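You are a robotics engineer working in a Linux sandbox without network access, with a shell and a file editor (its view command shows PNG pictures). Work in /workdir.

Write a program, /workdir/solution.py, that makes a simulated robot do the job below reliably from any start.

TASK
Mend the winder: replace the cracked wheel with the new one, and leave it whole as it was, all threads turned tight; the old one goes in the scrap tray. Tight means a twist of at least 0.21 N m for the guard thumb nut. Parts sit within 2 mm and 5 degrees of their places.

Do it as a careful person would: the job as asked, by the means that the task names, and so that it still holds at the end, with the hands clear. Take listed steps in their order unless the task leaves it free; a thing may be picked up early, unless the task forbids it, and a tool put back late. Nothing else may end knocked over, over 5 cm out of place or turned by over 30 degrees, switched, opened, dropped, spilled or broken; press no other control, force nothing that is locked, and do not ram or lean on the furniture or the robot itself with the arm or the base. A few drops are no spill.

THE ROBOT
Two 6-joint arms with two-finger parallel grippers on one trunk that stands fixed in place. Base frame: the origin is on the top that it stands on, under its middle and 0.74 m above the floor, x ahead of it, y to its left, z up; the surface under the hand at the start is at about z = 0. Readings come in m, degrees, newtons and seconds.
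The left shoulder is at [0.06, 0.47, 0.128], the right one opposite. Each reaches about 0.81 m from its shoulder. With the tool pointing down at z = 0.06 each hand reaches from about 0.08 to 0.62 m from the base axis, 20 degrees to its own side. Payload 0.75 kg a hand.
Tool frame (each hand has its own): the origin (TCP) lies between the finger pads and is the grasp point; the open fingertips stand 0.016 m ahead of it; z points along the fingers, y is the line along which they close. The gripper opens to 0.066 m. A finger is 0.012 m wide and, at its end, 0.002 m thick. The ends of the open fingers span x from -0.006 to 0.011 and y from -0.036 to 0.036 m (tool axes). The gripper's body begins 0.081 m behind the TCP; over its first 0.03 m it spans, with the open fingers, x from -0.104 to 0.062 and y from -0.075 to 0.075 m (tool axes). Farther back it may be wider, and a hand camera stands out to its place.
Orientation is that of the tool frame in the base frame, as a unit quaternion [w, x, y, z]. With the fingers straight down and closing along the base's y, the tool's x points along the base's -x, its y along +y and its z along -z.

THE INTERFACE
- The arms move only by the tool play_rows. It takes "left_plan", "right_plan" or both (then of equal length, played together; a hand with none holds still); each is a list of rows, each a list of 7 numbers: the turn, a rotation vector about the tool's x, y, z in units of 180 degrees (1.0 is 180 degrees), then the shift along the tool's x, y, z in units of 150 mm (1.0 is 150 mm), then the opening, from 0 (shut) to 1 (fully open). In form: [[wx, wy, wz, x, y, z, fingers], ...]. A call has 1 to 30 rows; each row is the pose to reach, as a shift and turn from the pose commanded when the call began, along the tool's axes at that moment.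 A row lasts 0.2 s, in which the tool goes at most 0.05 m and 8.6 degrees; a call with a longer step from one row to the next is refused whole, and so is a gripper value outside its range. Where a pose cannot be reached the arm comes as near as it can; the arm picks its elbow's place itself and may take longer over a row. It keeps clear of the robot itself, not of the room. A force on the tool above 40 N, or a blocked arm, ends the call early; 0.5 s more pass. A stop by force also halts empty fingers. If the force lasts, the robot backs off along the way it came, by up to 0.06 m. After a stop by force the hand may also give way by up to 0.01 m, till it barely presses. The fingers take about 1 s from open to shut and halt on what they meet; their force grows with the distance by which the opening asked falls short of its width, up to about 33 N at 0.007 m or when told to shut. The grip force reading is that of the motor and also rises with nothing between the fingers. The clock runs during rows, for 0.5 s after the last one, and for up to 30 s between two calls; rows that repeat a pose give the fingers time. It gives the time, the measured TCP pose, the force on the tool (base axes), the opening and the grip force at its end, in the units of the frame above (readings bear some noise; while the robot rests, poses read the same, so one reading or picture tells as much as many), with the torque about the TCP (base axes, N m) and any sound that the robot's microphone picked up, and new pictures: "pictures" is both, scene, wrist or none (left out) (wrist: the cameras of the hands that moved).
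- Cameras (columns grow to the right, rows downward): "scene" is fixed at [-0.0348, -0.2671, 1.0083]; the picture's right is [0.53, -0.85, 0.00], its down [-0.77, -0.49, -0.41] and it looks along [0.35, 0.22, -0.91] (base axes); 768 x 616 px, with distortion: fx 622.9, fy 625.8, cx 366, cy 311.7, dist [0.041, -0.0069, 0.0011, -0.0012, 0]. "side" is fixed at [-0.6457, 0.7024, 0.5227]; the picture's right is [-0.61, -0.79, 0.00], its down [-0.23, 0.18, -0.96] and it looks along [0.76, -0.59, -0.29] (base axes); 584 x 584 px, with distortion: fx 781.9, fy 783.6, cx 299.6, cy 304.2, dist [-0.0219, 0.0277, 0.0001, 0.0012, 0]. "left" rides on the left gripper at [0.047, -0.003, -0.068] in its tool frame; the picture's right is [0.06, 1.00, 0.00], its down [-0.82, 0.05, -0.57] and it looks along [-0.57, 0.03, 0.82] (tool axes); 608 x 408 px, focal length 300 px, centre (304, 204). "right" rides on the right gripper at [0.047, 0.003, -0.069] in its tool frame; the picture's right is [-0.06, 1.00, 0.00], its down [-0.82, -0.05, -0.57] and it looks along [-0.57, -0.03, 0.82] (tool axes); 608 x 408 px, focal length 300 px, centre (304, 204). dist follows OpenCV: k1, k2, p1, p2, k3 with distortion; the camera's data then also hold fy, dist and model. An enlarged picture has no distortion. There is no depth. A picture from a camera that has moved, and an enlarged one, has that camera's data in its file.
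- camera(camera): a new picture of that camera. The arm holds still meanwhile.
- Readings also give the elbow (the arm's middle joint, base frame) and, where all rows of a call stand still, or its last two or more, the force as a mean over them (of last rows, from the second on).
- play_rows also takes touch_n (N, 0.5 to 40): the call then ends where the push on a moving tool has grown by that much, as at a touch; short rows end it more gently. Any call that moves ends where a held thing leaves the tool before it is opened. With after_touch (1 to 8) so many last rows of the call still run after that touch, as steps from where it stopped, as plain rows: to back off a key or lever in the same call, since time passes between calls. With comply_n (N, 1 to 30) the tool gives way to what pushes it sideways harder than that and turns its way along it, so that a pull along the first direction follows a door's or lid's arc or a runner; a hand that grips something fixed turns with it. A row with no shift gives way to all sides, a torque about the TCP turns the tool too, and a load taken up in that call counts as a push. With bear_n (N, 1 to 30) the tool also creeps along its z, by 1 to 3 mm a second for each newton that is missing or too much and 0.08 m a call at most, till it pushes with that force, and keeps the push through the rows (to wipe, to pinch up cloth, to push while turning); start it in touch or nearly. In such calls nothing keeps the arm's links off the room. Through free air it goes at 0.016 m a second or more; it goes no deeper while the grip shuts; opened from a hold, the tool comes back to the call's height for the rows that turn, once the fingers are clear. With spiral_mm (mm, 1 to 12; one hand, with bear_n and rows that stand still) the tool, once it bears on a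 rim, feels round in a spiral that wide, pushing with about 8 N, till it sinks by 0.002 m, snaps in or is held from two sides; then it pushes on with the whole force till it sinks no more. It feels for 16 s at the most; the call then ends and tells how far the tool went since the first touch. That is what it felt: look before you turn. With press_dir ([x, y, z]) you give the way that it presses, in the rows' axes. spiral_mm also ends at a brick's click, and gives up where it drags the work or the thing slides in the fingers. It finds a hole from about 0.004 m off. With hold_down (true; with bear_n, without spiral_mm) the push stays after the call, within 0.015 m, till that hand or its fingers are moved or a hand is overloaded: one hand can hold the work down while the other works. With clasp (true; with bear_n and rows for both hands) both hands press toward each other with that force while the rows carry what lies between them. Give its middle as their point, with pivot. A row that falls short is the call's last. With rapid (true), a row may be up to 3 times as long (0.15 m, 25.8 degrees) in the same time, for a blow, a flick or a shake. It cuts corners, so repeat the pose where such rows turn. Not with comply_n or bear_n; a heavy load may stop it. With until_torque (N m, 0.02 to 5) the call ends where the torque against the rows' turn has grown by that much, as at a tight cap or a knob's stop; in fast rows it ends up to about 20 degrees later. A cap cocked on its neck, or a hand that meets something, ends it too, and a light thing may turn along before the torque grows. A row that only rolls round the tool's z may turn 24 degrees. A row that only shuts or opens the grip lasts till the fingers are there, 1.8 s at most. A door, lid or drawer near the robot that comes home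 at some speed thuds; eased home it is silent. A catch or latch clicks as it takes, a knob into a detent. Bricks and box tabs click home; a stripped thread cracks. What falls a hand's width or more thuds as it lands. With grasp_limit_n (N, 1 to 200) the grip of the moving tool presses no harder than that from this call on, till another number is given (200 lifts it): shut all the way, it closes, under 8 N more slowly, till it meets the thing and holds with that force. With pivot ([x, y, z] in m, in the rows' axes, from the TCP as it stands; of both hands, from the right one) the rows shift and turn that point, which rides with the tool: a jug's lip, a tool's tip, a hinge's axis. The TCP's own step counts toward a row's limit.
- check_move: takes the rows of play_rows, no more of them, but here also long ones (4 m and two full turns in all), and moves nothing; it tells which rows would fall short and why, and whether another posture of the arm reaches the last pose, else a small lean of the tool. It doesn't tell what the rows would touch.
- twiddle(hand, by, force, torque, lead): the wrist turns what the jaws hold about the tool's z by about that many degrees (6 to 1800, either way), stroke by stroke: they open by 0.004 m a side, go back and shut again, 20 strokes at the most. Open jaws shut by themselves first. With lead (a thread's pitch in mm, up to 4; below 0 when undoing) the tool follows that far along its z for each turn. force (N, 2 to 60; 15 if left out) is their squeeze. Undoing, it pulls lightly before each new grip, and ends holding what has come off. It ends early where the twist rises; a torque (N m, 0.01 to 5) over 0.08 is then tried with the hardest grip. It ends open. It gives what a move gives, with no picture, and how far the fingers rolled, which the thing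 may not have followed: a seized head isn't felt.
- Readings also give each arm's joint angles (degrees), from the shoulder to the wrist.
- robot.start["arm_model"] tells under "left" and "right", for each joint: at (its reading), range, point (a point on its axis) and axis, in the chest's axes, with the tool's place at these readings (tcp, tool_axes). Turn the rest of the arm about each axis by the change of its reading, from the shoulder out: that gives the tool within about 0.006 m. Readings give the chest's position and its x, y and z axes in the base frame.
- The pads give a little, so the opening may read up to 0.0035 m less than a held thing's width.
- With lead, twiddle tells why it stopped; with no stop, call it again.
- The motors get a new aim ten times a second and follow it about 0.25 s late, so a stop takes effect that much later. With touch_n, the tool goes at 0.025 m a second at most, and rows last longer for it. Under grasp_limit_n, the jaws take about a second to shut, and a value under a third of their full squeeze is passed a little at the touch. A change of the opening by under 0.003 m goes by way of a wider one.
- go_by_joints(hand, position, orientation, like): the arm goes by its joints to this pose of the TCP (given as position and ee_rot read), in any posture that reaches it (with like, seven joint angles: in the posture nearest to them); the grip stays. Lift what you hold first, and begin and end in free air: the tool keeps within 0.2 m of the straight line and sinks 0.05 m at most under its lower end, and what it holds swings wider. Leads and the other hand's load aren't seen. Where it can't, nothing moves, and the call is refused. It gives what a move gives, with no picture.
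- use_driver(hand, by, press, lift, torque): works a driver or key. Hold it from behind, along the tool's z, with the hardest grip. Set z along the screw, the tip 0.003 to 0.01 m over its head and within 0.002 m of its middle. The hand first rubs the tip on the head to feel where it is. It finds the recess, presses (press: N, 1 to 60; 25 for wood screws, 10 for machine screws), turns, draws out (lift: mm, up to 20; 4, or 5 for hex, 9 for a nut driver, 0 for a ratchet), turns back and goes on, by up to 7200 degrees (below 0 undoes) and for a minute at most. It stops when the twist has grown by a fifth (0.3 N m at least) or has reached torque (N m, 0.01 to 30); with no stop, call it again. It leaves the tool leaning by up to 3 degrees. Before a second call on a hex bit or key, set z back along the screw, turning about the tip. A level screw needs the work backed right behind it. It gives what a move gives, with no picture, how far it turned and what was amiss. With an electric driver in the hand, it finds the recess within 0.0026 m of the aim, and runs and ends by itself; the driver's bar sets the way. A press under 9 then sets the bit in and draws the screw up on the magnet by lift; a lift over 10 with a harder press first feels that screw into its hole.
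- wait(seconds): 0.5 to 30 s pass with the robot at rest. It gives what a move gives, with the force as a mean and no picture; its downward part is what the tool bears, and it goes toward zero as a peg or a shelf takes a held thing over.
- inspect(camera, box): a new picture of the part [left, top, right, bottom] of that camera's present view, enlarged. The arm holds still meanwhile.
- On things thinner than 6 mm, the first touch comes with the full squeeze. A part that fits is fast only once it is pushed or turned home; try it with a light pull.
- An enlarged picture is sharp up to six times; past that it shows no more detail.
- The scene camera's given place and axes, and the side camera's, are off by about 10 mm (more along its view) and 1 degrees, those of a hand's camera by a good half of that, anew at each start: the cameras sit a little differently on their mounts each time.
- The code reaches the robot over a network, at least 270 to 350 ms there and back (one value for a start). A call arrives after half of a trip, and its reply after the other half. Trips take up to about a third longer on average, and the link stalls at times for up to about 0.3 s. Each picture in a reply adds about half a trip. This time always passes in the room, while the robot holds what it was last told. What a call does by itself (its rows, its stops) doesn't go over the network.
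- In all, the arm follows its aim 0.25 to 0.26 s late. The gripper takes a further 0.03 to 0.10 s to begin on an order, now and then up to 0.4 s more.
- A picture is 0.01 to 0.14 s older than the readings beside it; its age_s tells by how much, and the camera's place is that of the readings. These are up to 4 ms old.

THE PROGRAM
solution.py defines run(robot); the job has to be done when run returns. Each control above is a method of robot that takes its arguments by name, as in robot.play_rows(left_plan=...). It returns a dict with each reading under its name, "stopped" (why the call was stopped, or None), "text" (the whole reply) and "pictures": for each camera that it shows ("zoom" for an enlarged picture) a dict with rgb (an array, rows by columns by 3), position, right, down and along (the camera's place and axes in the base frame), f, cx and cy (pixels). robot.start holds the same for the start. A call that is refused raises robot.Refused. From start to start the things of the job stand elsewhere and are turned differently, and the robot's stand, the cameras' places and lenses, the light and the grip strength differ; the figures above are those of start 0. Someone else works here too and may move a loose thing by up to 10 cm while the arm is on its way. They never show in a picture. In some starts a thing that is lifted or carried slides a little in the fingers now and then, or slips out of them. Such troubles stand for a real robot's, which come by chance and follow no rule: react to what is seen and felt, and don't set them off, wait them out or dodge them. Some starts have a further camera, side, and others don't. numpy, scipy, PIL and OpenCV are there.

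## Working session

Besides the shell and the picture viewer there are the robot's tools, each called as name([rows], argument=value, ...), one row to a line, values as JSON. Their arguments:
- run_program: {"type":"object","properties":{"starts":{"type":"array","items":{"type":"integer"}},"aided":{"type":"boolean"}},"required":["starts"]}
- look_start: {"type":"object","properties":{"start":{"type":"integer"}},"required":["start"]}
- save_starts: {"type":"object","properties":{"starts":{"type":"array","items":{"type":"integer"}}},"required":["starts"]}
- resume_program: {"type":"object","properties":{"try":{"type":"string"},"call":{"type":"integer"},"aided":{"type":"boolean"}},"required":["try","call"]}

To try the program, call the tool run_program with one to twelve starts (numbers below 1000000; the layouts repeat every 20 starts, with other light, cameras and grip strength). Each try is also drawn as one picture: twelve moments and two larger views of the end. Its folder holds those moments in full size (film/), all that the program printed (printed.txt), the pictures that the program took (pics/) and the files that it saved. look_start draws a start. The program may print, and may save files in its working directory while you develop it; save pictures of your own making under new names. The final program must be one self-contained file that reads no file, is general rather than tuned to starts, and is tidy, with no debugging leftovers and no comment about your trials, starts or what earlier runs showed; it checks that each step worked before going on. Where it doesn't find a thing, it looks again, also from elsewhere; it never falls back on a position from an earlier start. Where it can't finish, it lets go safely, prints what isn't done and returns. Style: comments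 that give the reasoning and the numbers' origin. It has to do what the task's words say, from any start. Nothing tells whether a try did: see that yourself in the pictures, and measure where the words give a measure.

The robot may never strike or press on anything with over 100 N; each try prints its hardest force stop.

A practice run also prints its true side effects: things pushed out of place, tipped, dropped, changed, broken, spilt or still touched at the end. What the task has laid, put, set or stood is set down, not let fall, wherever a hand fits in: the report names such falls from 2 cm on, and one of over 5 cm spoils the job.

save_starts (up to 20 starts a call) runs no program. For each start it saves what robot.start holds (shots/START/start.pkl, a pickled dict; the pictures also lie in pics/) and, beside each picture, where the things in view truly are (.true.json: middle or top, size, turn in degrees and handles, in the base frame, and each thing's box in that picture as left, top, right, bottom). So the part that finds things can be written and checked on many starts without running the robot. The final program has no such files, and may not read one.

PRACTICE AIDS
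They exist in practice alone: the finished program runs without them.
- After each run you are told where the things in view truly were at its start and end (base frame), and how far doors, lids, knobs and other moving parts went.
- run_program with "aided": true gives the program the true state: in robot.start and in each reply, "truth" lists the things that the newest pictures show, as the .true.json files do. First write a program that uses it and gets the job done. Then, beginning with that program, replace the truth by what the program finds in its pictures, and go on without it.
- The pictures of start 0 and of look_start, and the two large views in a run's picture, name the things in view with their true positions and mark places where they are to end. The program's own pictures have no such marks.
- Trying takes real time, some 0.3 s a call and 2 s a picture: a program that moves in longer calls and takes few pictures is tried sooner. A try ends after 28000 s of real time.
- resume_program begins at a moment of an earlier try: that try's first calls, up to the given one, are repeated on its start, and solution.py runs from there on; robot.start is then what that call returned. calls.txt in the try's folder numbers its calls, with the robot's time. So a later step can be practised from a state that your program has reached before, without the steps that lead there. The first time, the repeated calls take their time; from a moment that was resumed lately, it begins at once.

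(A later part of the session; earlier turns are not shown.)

View /workdir/view/scenes0.jpg

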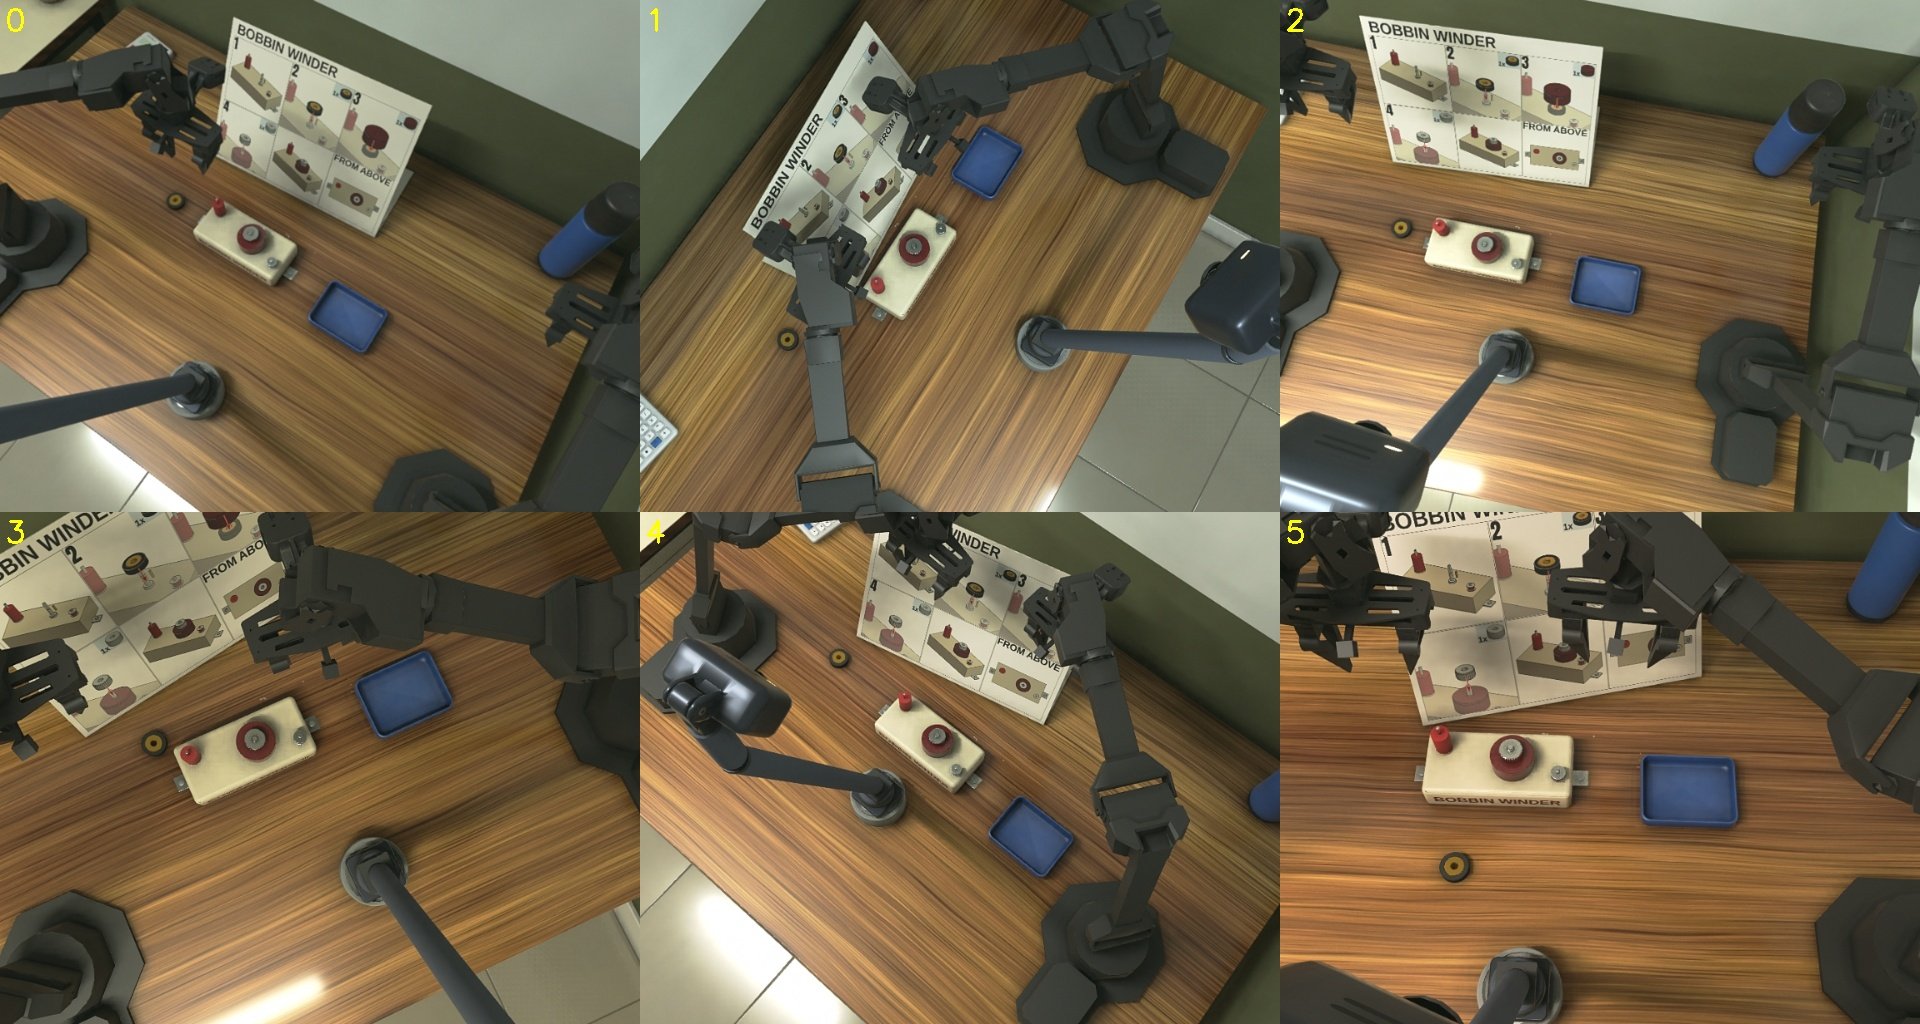

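View /workdir/view/scenes6.jpg

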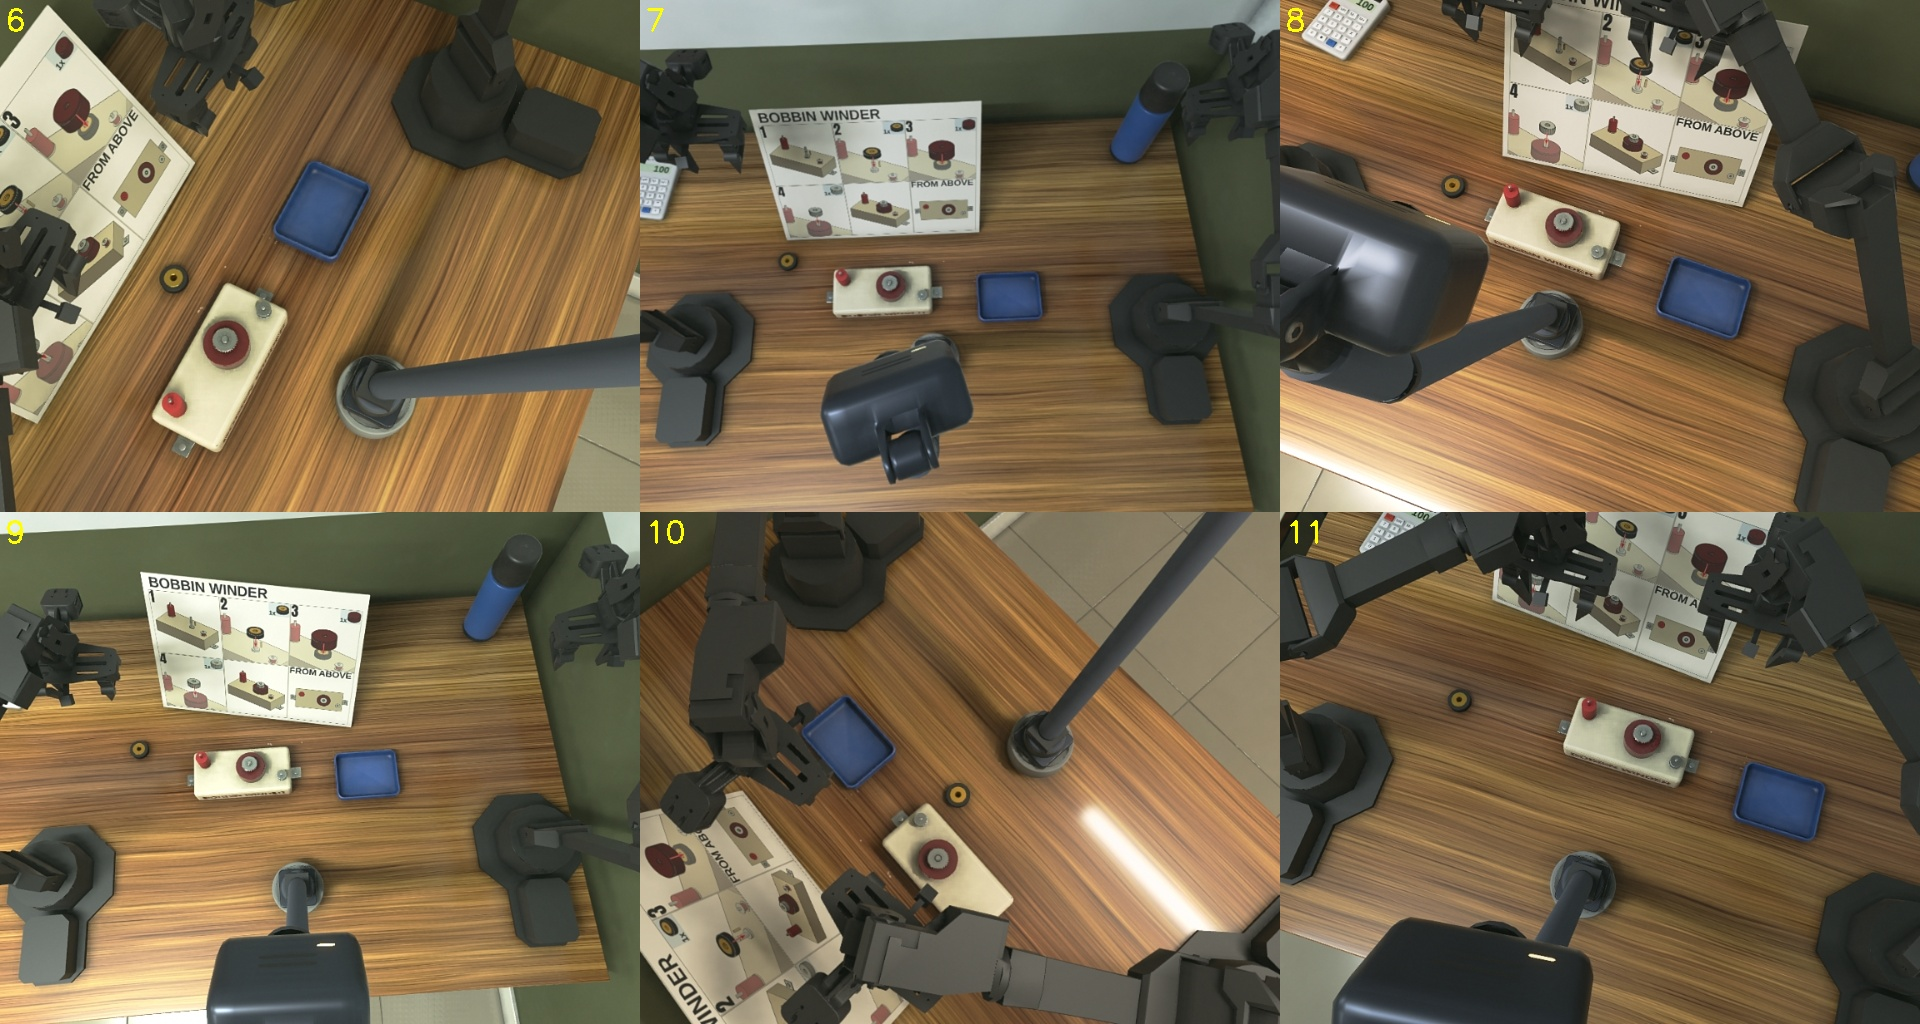

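View /workdir/view/scenes12.jpg

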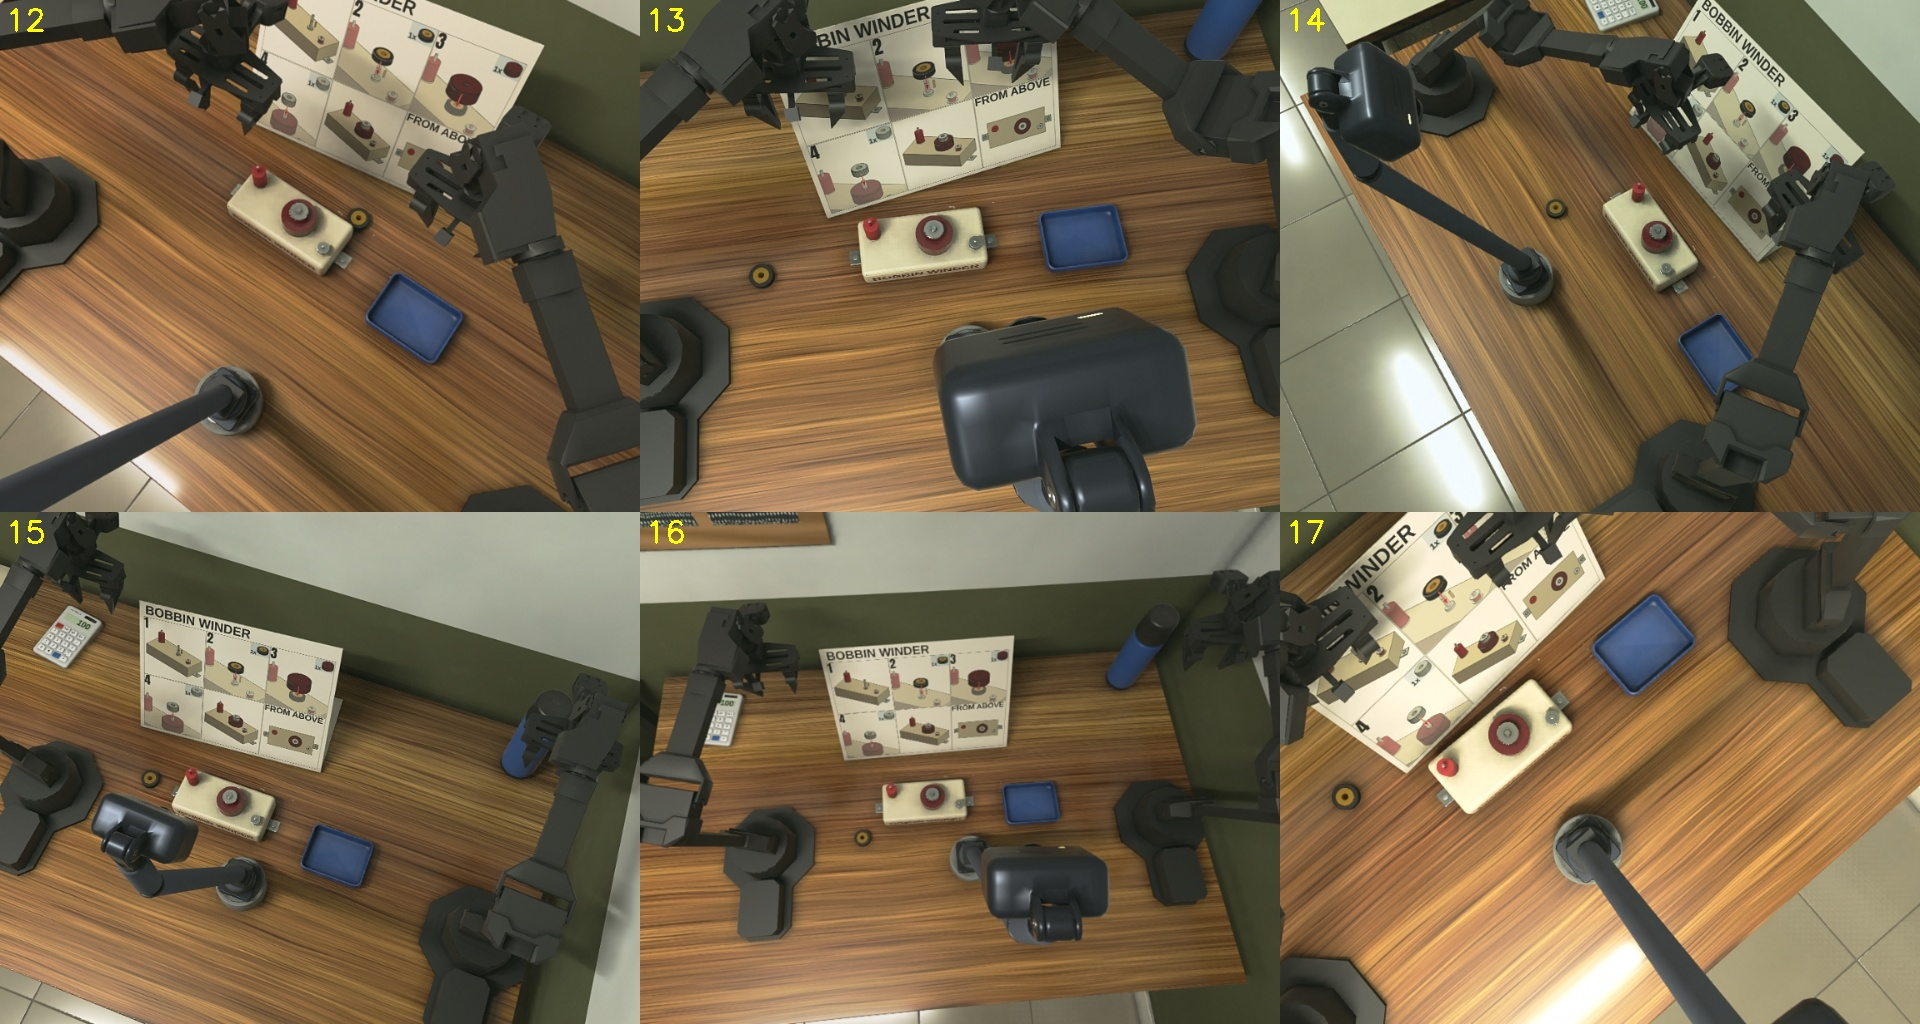

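```bash
cd /workdir; cat > solution.py <<'E'
import numpy as np, cv2, time
def run(robot):
    print([m for m in dir(robot) if not m.startswith('_')])
    tr = robot.start.get('truth')
    print(tr)
    th = {t['name']: t for t in (tr['things'] if isinstance(tr, dict) and 'things' in tr else tr if isinstance(tr, list) else [])}
    def z(cam, box, name):
        r = robot.inspect(camera=cam, box=[int(b) for b in box])
        p = r['pictures']['zoom']
        print(name, {k:(v.shape if k=='rgb' else v) for k,v in p.items()}, r['time'])
        cv2.imwrite(name+'.png', p['rgb'][:,:,::-1])
        return r
    r = z('scene', [90,15,400,235], 'leaf_all')
    print(r['text']); print(r.keys())
    z('scene', [95,40,205,130], 'leaf_1')
    z('scene', [195,45,305,140], 'leaf_2')
    z('scene', [285,55,395,150], 'leaf_3')
    z('scene', [110,120,220,210], 'leaf_4')
    z('scene', [200,130,310,215], 'leaf_5')
    z('scene', [160,240,330,360], 'winder')
    z('scene', [110,245,180,305], 'wheel')
    z('side', [0,0,584,584], 'side_all')
E
```

```text
(no output)
```

run_program(starts=[2], aided=true)

```text
start 2: the program crashed; ended at 1 s after 1 calls; force stops 0; side effects: none; picture: runs/002_start2/film.png
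truly, at the start (base frame, m): new wheel middle [0.213, 0.273, 0.007], turned 100.0 degrees; wheel guard middle [0.195, 0.08, 0.059], turned -90.0 degrees; guard thumb nut middle [0.195, 0.08, 0.079], turned -90.0 degrees; scrap tray top [0.175, -0.16, 0.004], turned -90.0 degrees; flask cup middle [0.515, -0.46, 0.232], turned -90.0 degrees; vacuum flask middle [0.515, -0.46, 0.127], turned -90.0 degrees; leaflet middle [0.463, 0.128, 0.133], turned -86.0 degrees
truly, at the end (base frame, m): new wheel middle [0.213, 0.273, 0.007], turned 100.0 degrees; wheel guard middle [0.195, 0.08, 0.059], turned -90.0 degrees; guard thumb nut middle [0.195, 0.08, 0.079], turned -90.0 degrees; scrap tray top [0.175, -0.16, 0.004], turned -90.0 degrees; flask cup middle [0.515, -0.46, 0.232], turned -90.0 degrees; vacuum flask middle [0.515, -0.46, 0.127], turned -90.0 degrees; leaflet middle [0.463, 0.128, 0.133], turned -86.0 degrees
['Refused', 'start']
[{'name': 'new wheel', 'centre': [0.213, 0.273, 0.007], 'size': [0.038, 0.038, 0.013], 'yaw': 100.0, 'tilt': 0, 'foot_top_z': [0.0, 0.013]}, {'name': 'wheel guard', 'centre': [0.195, 0.08, 0.059], 'size': [0.056, 0.056, 0.026], 'yaw': -90.0, 'tilt': 0, 'foot_top_z': [0.046, 0.072]}, {'name': 'guard thumb nut', 'centre': [0.195, 0.08, 0.079], 'size': [0.029, 0.029, 0.015], 'yaw': -90.0, 'tilt': 0, 'foot_top_z': [0.072, 0.087]}, {'name': 'scrap tray', 'top': [0.175, -0.16, 0.004], 'size': [0.116, 0.086], 'yaw': -90.0}, {'name': 'flask cup', 'centre': [0.515, -0.46, 0.232], 'size': [0.074, 0.072, 0.066], 'yaw': -90.0, 'tilt': 0, 'foot_top_z': [0.199, 0.265]}, {'name': 'vacuum flask', 'centre': [0.515, -0.46, 0.127], 'size': [0.076, 0.076, 0.253], 'yaw': -90.0, 'tilt': 0, 'foot_top_z': [0.0, 0.253]}, {'name': 'leaflet', 'centre':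 [0.463, 0.128, 0.133], 'size': [0.42, 0.193, 0.265], 'yaw': -86.0, 'tilt': 0, 'foot_top_z': [0.0, 0.265]}]
Traceback (most recent call last):
  File "solution.py", line 13, in run
    r = z('scene', [90,15,400,235], 'leaf_all')
  File "solution.py", line 10, in z
    print(name, {k:(v.shape if k=='rgb' else v) for k,v in p.items()}, r['time'])
                                                                       ~^^^^^^^^
KeyError: 'time'
```

```bash
cd /workdir; sed -i "s/, r\['time'\])/)/" solution.py; ls -R runs | head -40
```

```text
runs:
002_start2

runs/002_start2:
calls.txt
film
film.png
pics
printed.txt
solution.py

runs/002_start2/film:
00_0s.png
01_0s.png
02_0s.png
03_0s.png
04_0s.png
05_0s.png
06_1s.png
07_1s.png
08_1s.png
09_1s.png
10_1s.png
11_1s.png

runs/002_start2/pics:
000_left.json
000_left.png
000_right.json
000_right.png
000_scene.json
000_scene.png
000_side.json
000_side.png
001_zoom.json
001_zoom.png
```

run_program(starts=[2], aided=true)

```text
start 2: the program ran to its end; ended at 5 s after 9 calls; force stops 0; side effects: none; picture: runs/003_start2/film.png
truly, at the start (base frame, m): new wheel middle [0.213, 0.273, 0.007], turned 100.0 degrees; wheel guard middle [0.195, 0.08, 0.059], turned -90.0 degrees; guard thumb nut middle [0.195, 0.08, 0.079], turned -90.0 degrees; scrap tray top [0.175, -0.16, 0.004], turned -90.0 degrees; flask cup middle [0.515, -0.46, 0.232], turned -90.0 degrees; vacuum flask middle [0.515, -0.46, 0.127], turned -90.0 degrees; leaflet middle [0.463, 0.128, 0.133], turned -86.0 degrees
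truly, at the end (base frame, m): new wheel middle [0.213, 0.273, 0.007], turned 100.0 degrees; wheel guard middle [0.195, 0.08, 0.059], turned -90.0 degrees; guard thumb nut middle [0.195, 0.08, 0.079], turned -90.0 degrees; scrap tray top [0.175, -0.16, 0.004], turned -90.0 degrees; flask cup middle [0.515, -0.46, 0.232], turned -90.0 degrees; vacuum flask middle [0.515, -0.46, 0.127], turned -90.0 degrees; leaflet middle [0.463, 0.128, 0.133], turned -86.0 degrees
right': array([ 0.1876, -0.9822,  0.    ]), 'down': array([-0.955 , -0.1824, -0.2339]), 'along': array([ 0.2297,  0.0439, -0.9723]), 'f': 1572.6, 'cx': 682.9, 'cy': 768.1, 'age_s': 0.102, 'rgb': (614, 768, 3)}
2.50 times; it has an f, cx and cy of its own
dict_keys(['stopped', 'text', '2.50 times; it has an f, cx and cy of its own', 'truth', 'pictures'])
leaf_1 {'position': array([-0.04  , -0.145 ,  1.0543]), 'right': array([ 0.1876, -0.9822,  0.    ]), 'down': array([-0.955 , -0.1824, -0.2339]), 'along': array([ 0.2297,  0.0439, -0.9723]), 'f': 4347.4, 'cx': 1859.4, 'cy': 1851.7, 'age_s': 0.07, 'rgb': (614, 768, 3)}
leaf_2 {'position': array([-0.04  , -0.145 ,  1.0543]), 'right': array([ 0.1876, -0.9822,  0.    ]), 'down': array([-0.955 , -0.1824, -0.2339]), 'along': array([ 0.2297,  0.0439, -0.9723]), 'f': 4119.6, 'cx': 1137.7, 'cy': 1726.9, 'age_s': 0.094, 'rgb': (614, 768, 3)}
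leaf_3 {'position': array([-0.04  , -0.145 ,  1.0543]), 'right': array([ 0.1876, -0.9822,  0.    ]), 'down': array([-0.955 , -0.1824, -0.2339]), 'along': array([ 0.2297,  0.0439, -0.9723]), 'f': 4126.9, 'cx': 553.3, 'cy': 1666.5, 'age_s': 0.058, 'rgb': (614, 768, 3)}
leaf_4 {'position': array([-0.04  , -0.145 ,  1.0543]), 'right': array([ 0.1876, -0.9822,  0.    ]), 'down': array([-0.955 , -0.1824, -0.2339]), 'along': array([ 0.2297,  0.0439, -0.9723]), 'f': 4331.1, 'cx': 1756.1, 'cy': 1306.1, 'age_s': 0.1, 'rgb': (614, 768, 3)}
leaf_5 {'position': array([-0.04  , -0.145 ,  1.0543]), 'right': array([ 0.1876, -0.9822,  0.    ]), 'down': array([-0.955 , -0.1824, -0.2339]), 'along': array([ 0.2297,  0.0439, -0.9723]), 'f': 4416.1, 'cx': 1159.2, 'cy': 1276.3, 'age_s': 0.067, 'rgb': (614, 768, 3)}
winder {'position': array([-0.04  , -0.145 ,  1.0543]), 'right': array([ 0.1876, -0.9822,  0.    ]), 'down': array([-0.955 , -0.1824, -0.2339]), 'along': array([ 0.2297,  0.0439, -0.9723]), 'f': 2861.9, 'cx': 931.3, 'cy': 360.1, 'age_s': 0.101, 'rgb': (614, 768, 3)}
wheel {'position': array([-0.04  , -0.145 ,  1.0543]), 'right': array([ 0.1876, -0.9822,  0.    ]), 'down': array([-0.955 , -0.1824, -0.2339]), 'along': array([ 0.2297,  0.0439, -0.9723]), 'f': 6496.7, 'cx': 2649.6, 'cy': 683.2, 'age_s': 0.059, 'rgb': (614, 768, 3)}
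side_all {'position': array([-0.2765,  0.6069,  0.5278]), 'right': array([-0.8044, -0.5941,  0.    ]), 'down': array([-0.2681,  0.3631, -0.8923]), 'along': array([ 0.5301, -0.7178, -0.4513]), 'f': 599.8, 'cx': 300.2, 'cy': 304.1, 'age_s': 0.098, 'rgb': (584, 584, 3)}
```

```bash
cd /workdir; ls runs/003_start2; cat runs/003_start2/calls.txt; python3 -c "
import cv2, numpy as np
d='runs/003_start2/'
ims=[cv2.imread(d+n+'.png') for n in ['leaf_1','leaf_2','leaf_3','leaf_4']]
cv2.imwrite('view/a.jpg',np.vstack([np.hstack(ims[:2]),np.hstack(ims[2:])]))
ims=[cv2.imread(d+n+'.png') for n in ['leaf_5','leaf_all','winder','wheel']]
cv2.imwrite('view/b.jpg',np.vstack([np.hstack(ims[:2]),np.hstack(ims[2:])]))
"
```

```text
calls.txt
film
film.png
leaf_1.png
leaf_2.png
leaf_3.png
leaf_4.png
leaf_5.png
leaf_all.png
pics
printed.txt
side_all.png
solution.py
wheel.png
winder.png
1 0.2 s inspect
2 0.8 s inspect
3 1.3 s inspect
4 1.8 s inspect
5 2.3 s inspect
6 2.9 s inspect
7 3.5 s inspect
8 4.0 s inspect
9 4.6 s inspect
```

View /workdir/view/a.jpg

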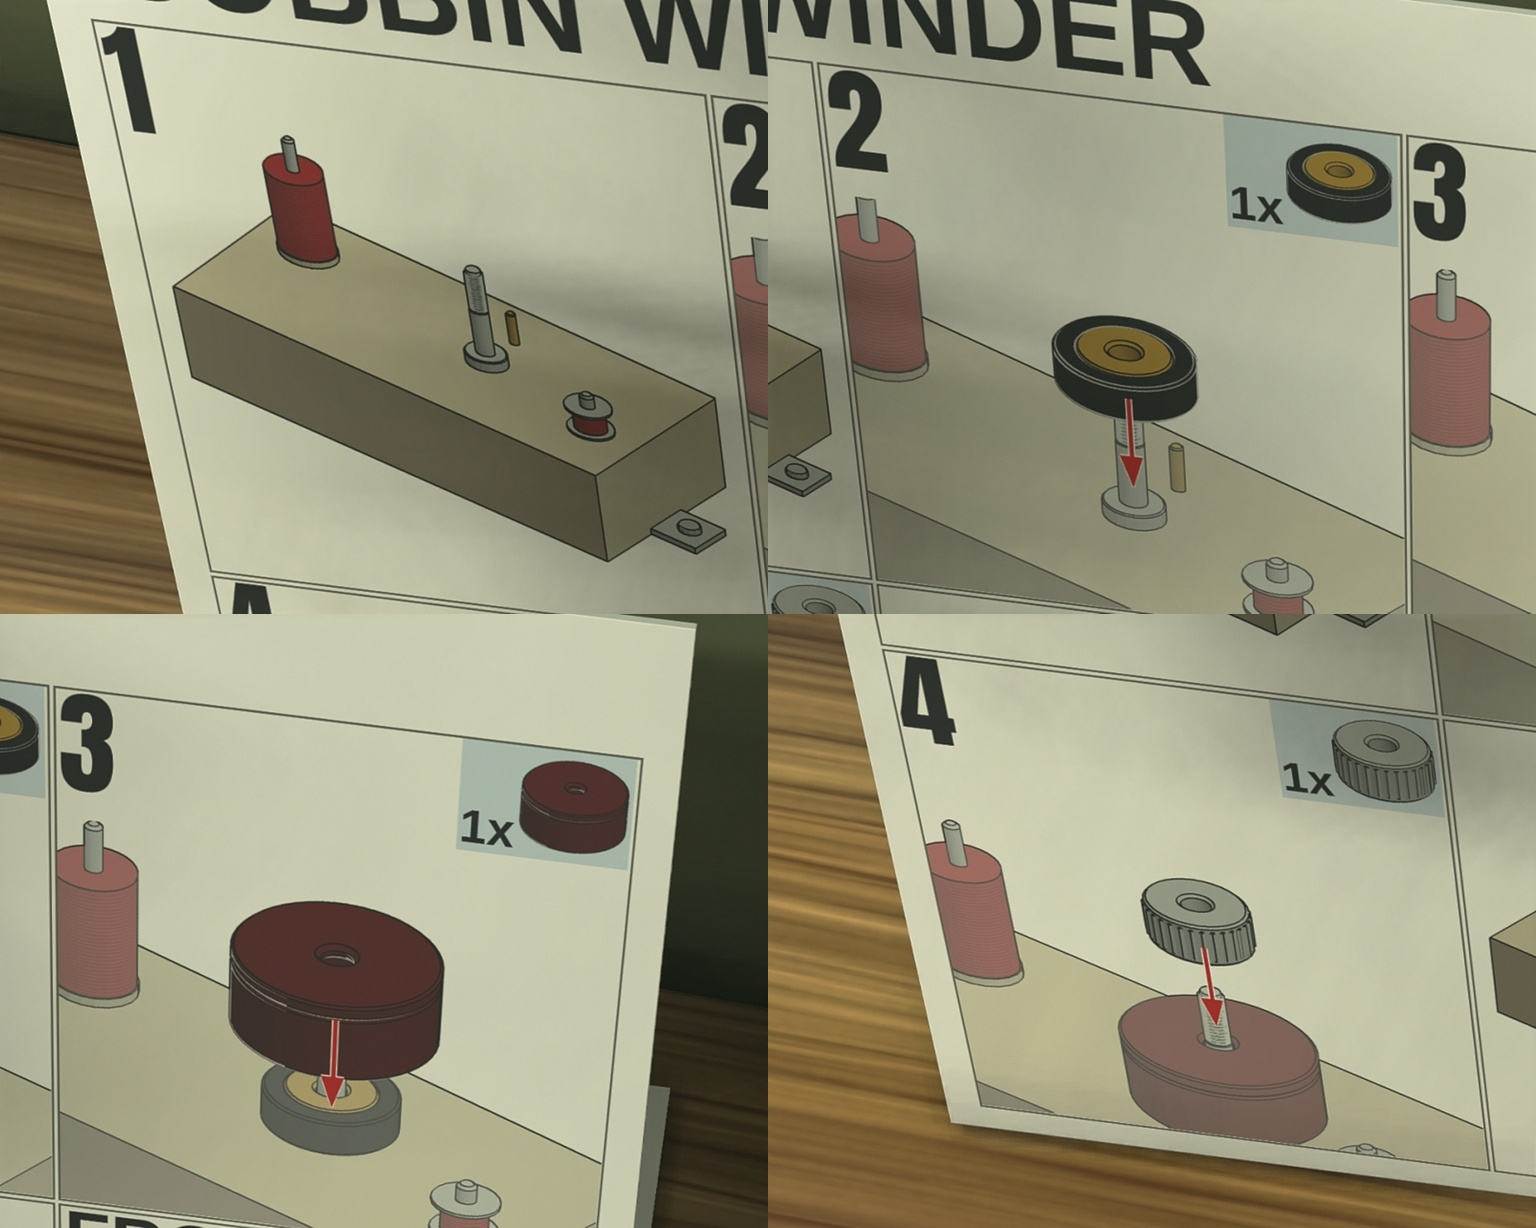

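View /workdir/view/b.jpg

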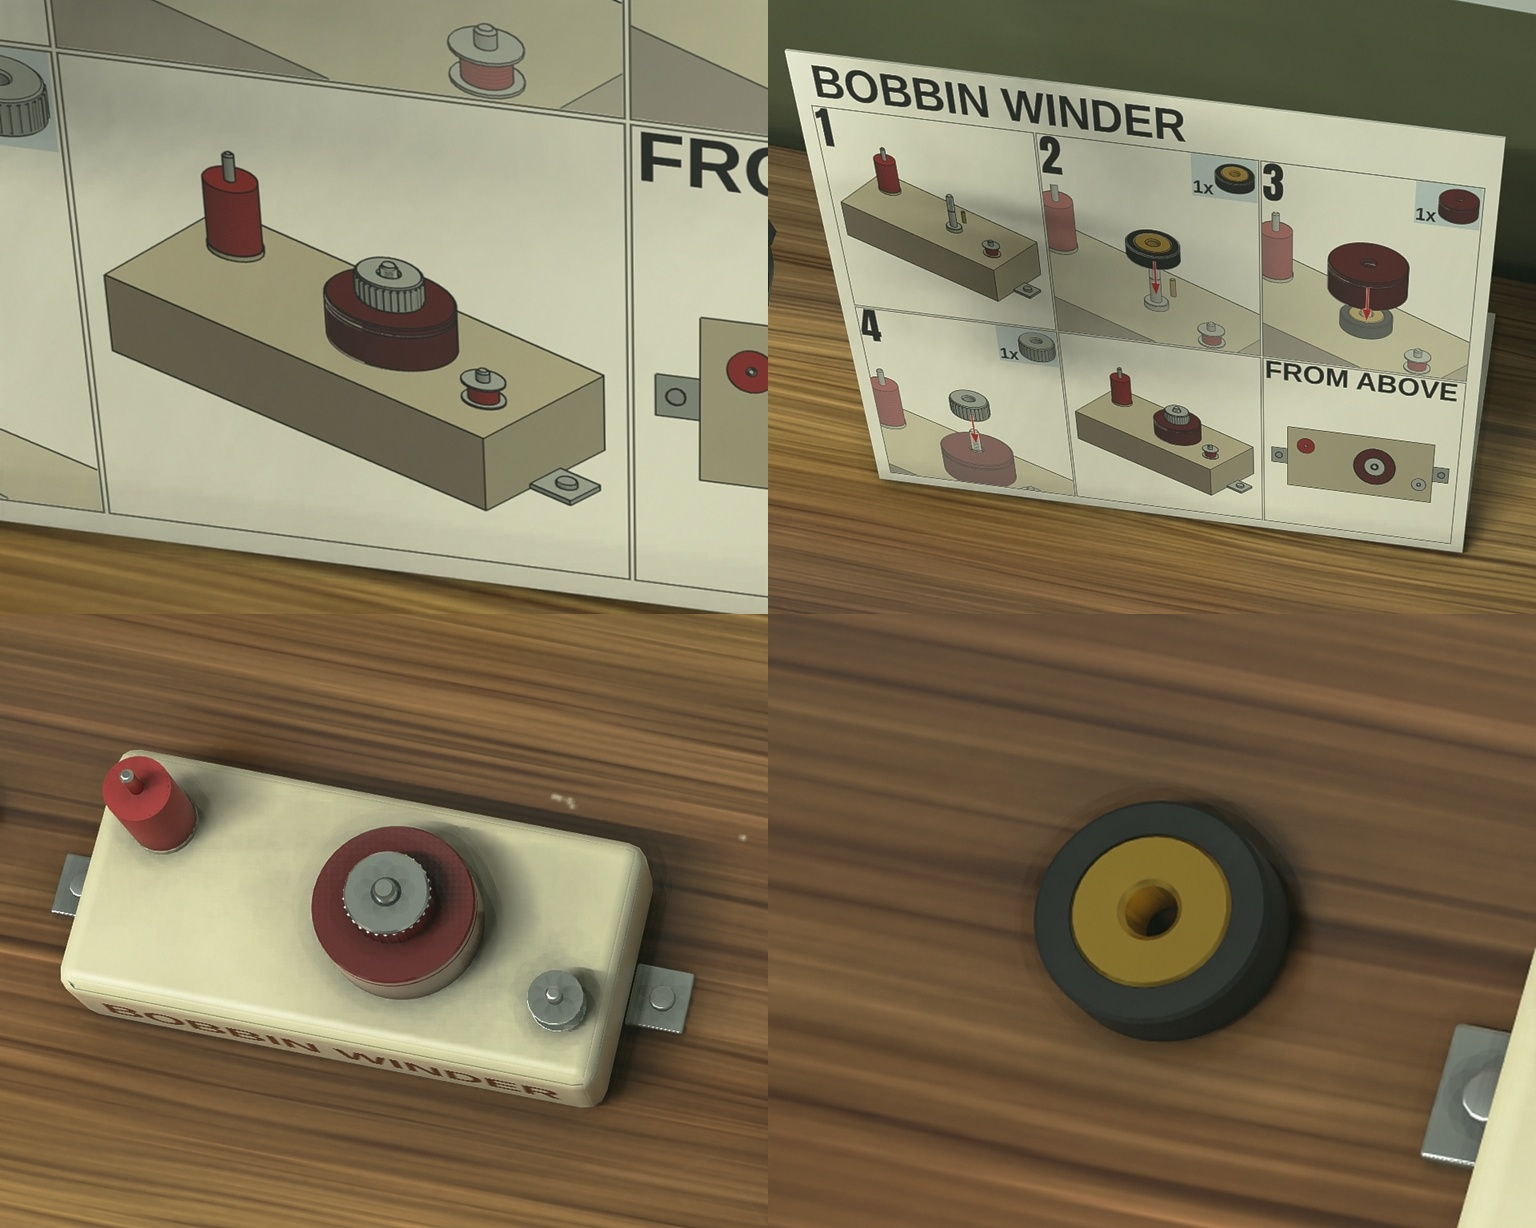

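```bash
cd /workdir; cat > dev/base0.py <<'E'
import numpy as np, cv2, time, pickle
from scipy.spatial.transform import Rotation as Rot
np.set_printoptions(precision=4, suppress=True, linewidth=200)
def qR(q): return Rot.from_quat([q[1],q[2],q[3],q[0]]).as_matrix()
def rv(R): return Rot.from_matrix(R).as_rotvec()
def Rv(v): return Rot.from_rotvec(v).as_matrix()
DOWN=np.diag([-1.,1,-1])
def down(yaw): return Rv([0,0,np.radians(yaw)])@DOWN
LOG=[]
class Arm:
    def __init__(s, robot, side):
        s.robot=robot; s.side=side; s.take(robot.start); s.grip=1.0
        s.cp=s.p.copy(); s.cR=s.R.copy()
    def take(s, r):
        s.r=r; s.p=np.array(r[s.side+'_position']); s.R=qR(r[s.side+'_ee_rot']); s.open=r[s.side+'_opening']; s.F=np.array(r[s.side+'_force'])
        s.q=np.array(r[s.side+'_joint angles'])
    def play(s, poses, **kw):
        rows=[list(map(float,np.r_[rv(s.cR.T@R)/np.pi, s.cR.T@(p-s.cp)/0.15, g])) for p,R,g in poses]
        r=s.robot.play_rows(**{s.side+'_plan':rows}, **kw)
        s.cp,s.cR,s.grip=poses[-1]
        s.take(r)
        LOG.append(dict(kind='move',side=s.side,cp=s.cp,cR=s.cR,r={k:v for k,v in r.items() if k!='pictures'}))
        if r['stopped']: print('STOPPED', r['text'])
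        return r
    def line(s,p,R=None,g=None,step=0.03,hold=0):
        p=np.array(p,float); R=s.cR if R is None else R; g=s.grip if g is None else g
        w=rv(s.cR.T@R)
        n=int(max(1,np.ceil(np.linalg.norm(p-s.cp)/step),np.ceil(np.degrees(np.linalg.norm(w))/8)))
        return [(s.cp+(p-s.cp)*k/n, s.cR@Rv(w*k/n), g) for k in range(1,n+1)]+[(p,R,g)]*hold
    def go(s,p,R=None,g=None,step=0.03,hold=0,**kw):
        L=s.line(p,R,g,step,hold)
        for i in range(0,len(L),30): r=s.play(L[i:i+30],**kw)
        return r
    def err(s,tag=''):
        print(tag,'t',s.r['time'],'cmd',s.cp,'read-cmd mm',np.round((s.p-s.cp)*1000,1),'deg',np.round(np.degrees(rv(s.R@s.cR.T)),1),'F',s.F,'q',s.q,'open',s.open)
    def settle(s,p,R,n=3):
        for i in range(n):
            s.go(s.cp+(p-s.p), R@s.R.T@s.cR, hold=1)
    def shot(s,name,box=None,cam=None):
        cam=cam or s.side
        r=s.robot.camera(camera=cam) if box is None else s.robot.inspect(camera=cam,box=[int(b) for b in box])
        pic=r['pictures'][cam if box is None else 'zoom']
        LOG.append(dict(kind='shot',name=name,side=s.side,cam=cam,pic=pic,p=s.p,R=s.R,q=s.q,open=s.open,truth=r.get('truth')))
        return pic
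def truth(r,name):
    for t in r.get('truth') or []:
        if t['name']==name: return t
def dump():
    pickle.dump(LOG,open('log.pkl','wb'))
E
cat dev/base0.py - > solution.py <<'E'
def run(robot):
    a=Arm(robot,'left')
    c=np.array(truth(robot.start,'guard thumb nut')['centre'])
    t0=time.time()
    r=a.go(c+[0,0,0.10],down(0)); a.err('above'); print(r['text']); print(r.keys())
    r=robot.wait(seconds=1); a.take(r); a.err('wait')
    a.shot('a0')
    for d in ([1,0,0],[0,1,0],[0,0,1]):
        for sgn in (1,-1):
            for i in range(6):
                p0=a.p.copy()
                a.go(a.cp+np.array(d)*0.002*sgn); a.err('%s %d  moved %s'%(d,sgn,np.round((a.p-p0)*1000,1)))
    print('real',time.time()-t0)
    for yaw in (0,45,-45,-90):
        a.go(c+[0,0,0.06],down(yaw),hold=2); a.err('yaw %d'%yaw); a.shot('y%d'%yaw)
    print('real',time.time()-t0)
    a.go(c+[0,0,0.06],down(0),g=0.5,hold=4); a.shot('half'); a.err()
    a.go(c+[0,0,0.06],down(0),g=0,hold=4); a.shot('shut'); a.err()
    dump()
E
```

```text
(no output)
```

run_program(starts=[0], aided=true)

```text
start 0: the program ran to its end; ended at 62 s after 51 calls; force stops 0; side effects: none; picture: runs/004_start0/film.png
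truly, at the start (base frame, m): new wheel middle [0.298, 0.292, 0.007], turned 17.0 degrees; wheel guard middle [0.295, 0.08, 0.059], turned -90.0 degrees; guard thumb nut middle [0.295, 0.08, 0.079], turned -90.0 degrees; scrap tray top [0.275, -0.16, 0.004], turned -90.0 degrees; leaflet middle [0.547, 0.097, 0.133], turned -87.0 degrees; flask cup middle [0.615, -0.46, 0.232], turned -90.0 degrees; vacuum flask middle [0.615, -0.46, 0.127], turned -90.0 degrees; scrap tray middle [0.275, -0.16, 0.013], turned -90.0 degrees
truly, at the end (base frame, m): new wheel middle [0.298, 0.292, 0.007], turned 17.0 degrees; wheel guard middle [0.295, 0.08, 0.059], turned -90.0 degrees; guard thumb nut middle [0.295, 0.08, 0.079], turned -90.0 degrees; scrap tray top [0.275, -0.16, 0.004], turned -90.0 degrees; leaflet middle [0.547, 0.097, 0.133], turned -87.0 degrees; scrap tray middle [0.275, -0.16, 0.013], turned -90.0 degrees; flask cup middle [0.615, -0.46, 0.232], turned -90.0 degrees; vacuum flask middle [0.615, -0.46, 0.127], turned -90.0 degrees
.   0.  89.  58.8] open 0.0662
[0, 0, 1] 1  moved [0.2 0.  2.1] t 34.3 cmd [0.295 0.08  0.189] read-cmd mm [ 0.3  1.3 -1.4] deg [0.2 0.1 0.1] F [-2.1  5.7 -2.5] q [58.8 19.2  0.  71.6  0.  89.3 58.8] open 0.0662
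[0, 0, 1] 1  moved [ 0.  -0.6  3.3] t 35.5 cmd [0.295 0.08  0.191] read-cmd mm [ 0.3  0.7 -0.1] deg [0.1 0.1 0.1] F [-3.9  5.8 -2.3] q [58.8 19.3  0.  71.   0.  89.9 58.8] open 0.0662
[0, 0, 1] -1  moved [ 0.1 -0.2  0. ] t 36.5 cmd [0.295 0.08  0.189] read-cmd mm [0.4 0.5 1.9] deg [ 0.  0. -0.] F [-0.5  1.2 -0.1] q [58.8 19.3  0.  70.9  0.  89.9 58.8] open 0.0662
[0, 0, 1] -1  moved [ 0.6 -0.7 -0.1] t 37.6 cmd [0.295 0.08  0.187] read-cmd mm [ 1.  -0.2  3.8] deg [-0.3 -0.2 -0. ] F [ 1.  -0.4  2.9] q [58.8 19.3  0.  71.   0.  89.5 58.8] open 0.0662
[0, 0, 1] -1  moved [-0.1 -0.1 -2.9] t 38.7 cmd [0.295 0.08  0.185] read-cmd mm [ 0.9 -0.3  2.9] deg [-0.2 -0.1 -0. ] F [ 1.  -2.2  2.4] q [58.8 19.3  0.  71.5  0.  89.  58.8] open 0.0662
[0, 0, 1] -1  moved [-0.1  0.2 -2.1] t 39.7 cmd [0.295 0.08  0.183] read-cmd mm [ 0.8 -0.1  2.8] deg [-0.1 -0.1 -0. ] F [ 1.9 -3.   3.1] q [58.8 19.3  0.  71.9  0.  88.7 58.8] open 0.0662
[0, 0, 1] -1  moved [ 0.2 -0.2 -1.2] t 40.9 cmd [0.295 0.08  0.181] read-cmd mm [ 1.  -0.3  3.6] deg [-0.3 -0.2 -0. ] F [ 0.3 -2.4  2.8] q [58.8 19.3  0.  72.1  0.  88.3 58.8] open 0.0662
[0, 0, 1] -1  moved [ 0.   0.1 -2. ] t 41.9 cmd [0.295 0.08  0.179] read-cmd mm [ 1.  -0.2  3.6] deg [-0.2 -0.1 -0. ] F [-0.5 -0.1  1.6] q [58.8 19.3  0.  72.5  0.  88.  58.8] open 0.0662
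real 38.939157485961914
yaw 0 t 43.5 cmd [0.295 0.08  0.139] read-cmd mm [ 1.  -0.4  3.5] deg [-0.5 -0.3  0. ] F [ 1.2 -2.4  2.4] q [58.8 20.   0.  79.1  0.  80.5 58.8] open 0.0662
yaw 45 t 46.5 cmd [0.295 0.08  0.139] read-cmd mm [ 1.4 -0.1  2.9] deg [-0.2 -0.3  0. ] F [-1.4  2.1  0.1] q [ 58.8  20.    0.   79.1  -0.1  80.5 103.8] open 0.0662
yaw -45 t 50.7 cmd [0.295 0.08  0.139] read-cmd mm [0.8 0.5 1.8] deg [ 0.1 -0.   0.3] F [-1.5  3.8 -0.4] q [58.9 20.2  0.  79.2 -0.1 80.7 14.1] open 0.0662
yaw -90 t 53.7 cmd [0.295 0.08  0.139] read-cmd mm [1.  0.1 1.2] deg [-0.1 -0.1  0.3] F [ 0.6 -2.2  2. ] q [ 58.9  20.2   0.   79.2  -0.1  80.5 -30.8] open 0.0662
real 52.63119029998779
 t 58.4 cmd [0.295 0.08  0.139] read-cmd mm [0.5 0.5 0.7] deg [ 0.1 -0.1 -0.1] F [-1.   0.5  1.5] q [58.9 20.2  0.  79.3 -0.1 80.6 58.8] open 0.033
 t 61.2 cmd [0.295 0.08  0.139] read-cmd mm [0.6 0.5 0.4] deg [ 0.1 -0.1 -0.1] F [ 0.2 -0.3  0.2] q [58.9 20.2  0.  79.3 -0.1 80.6 58.8] open 0.0
```

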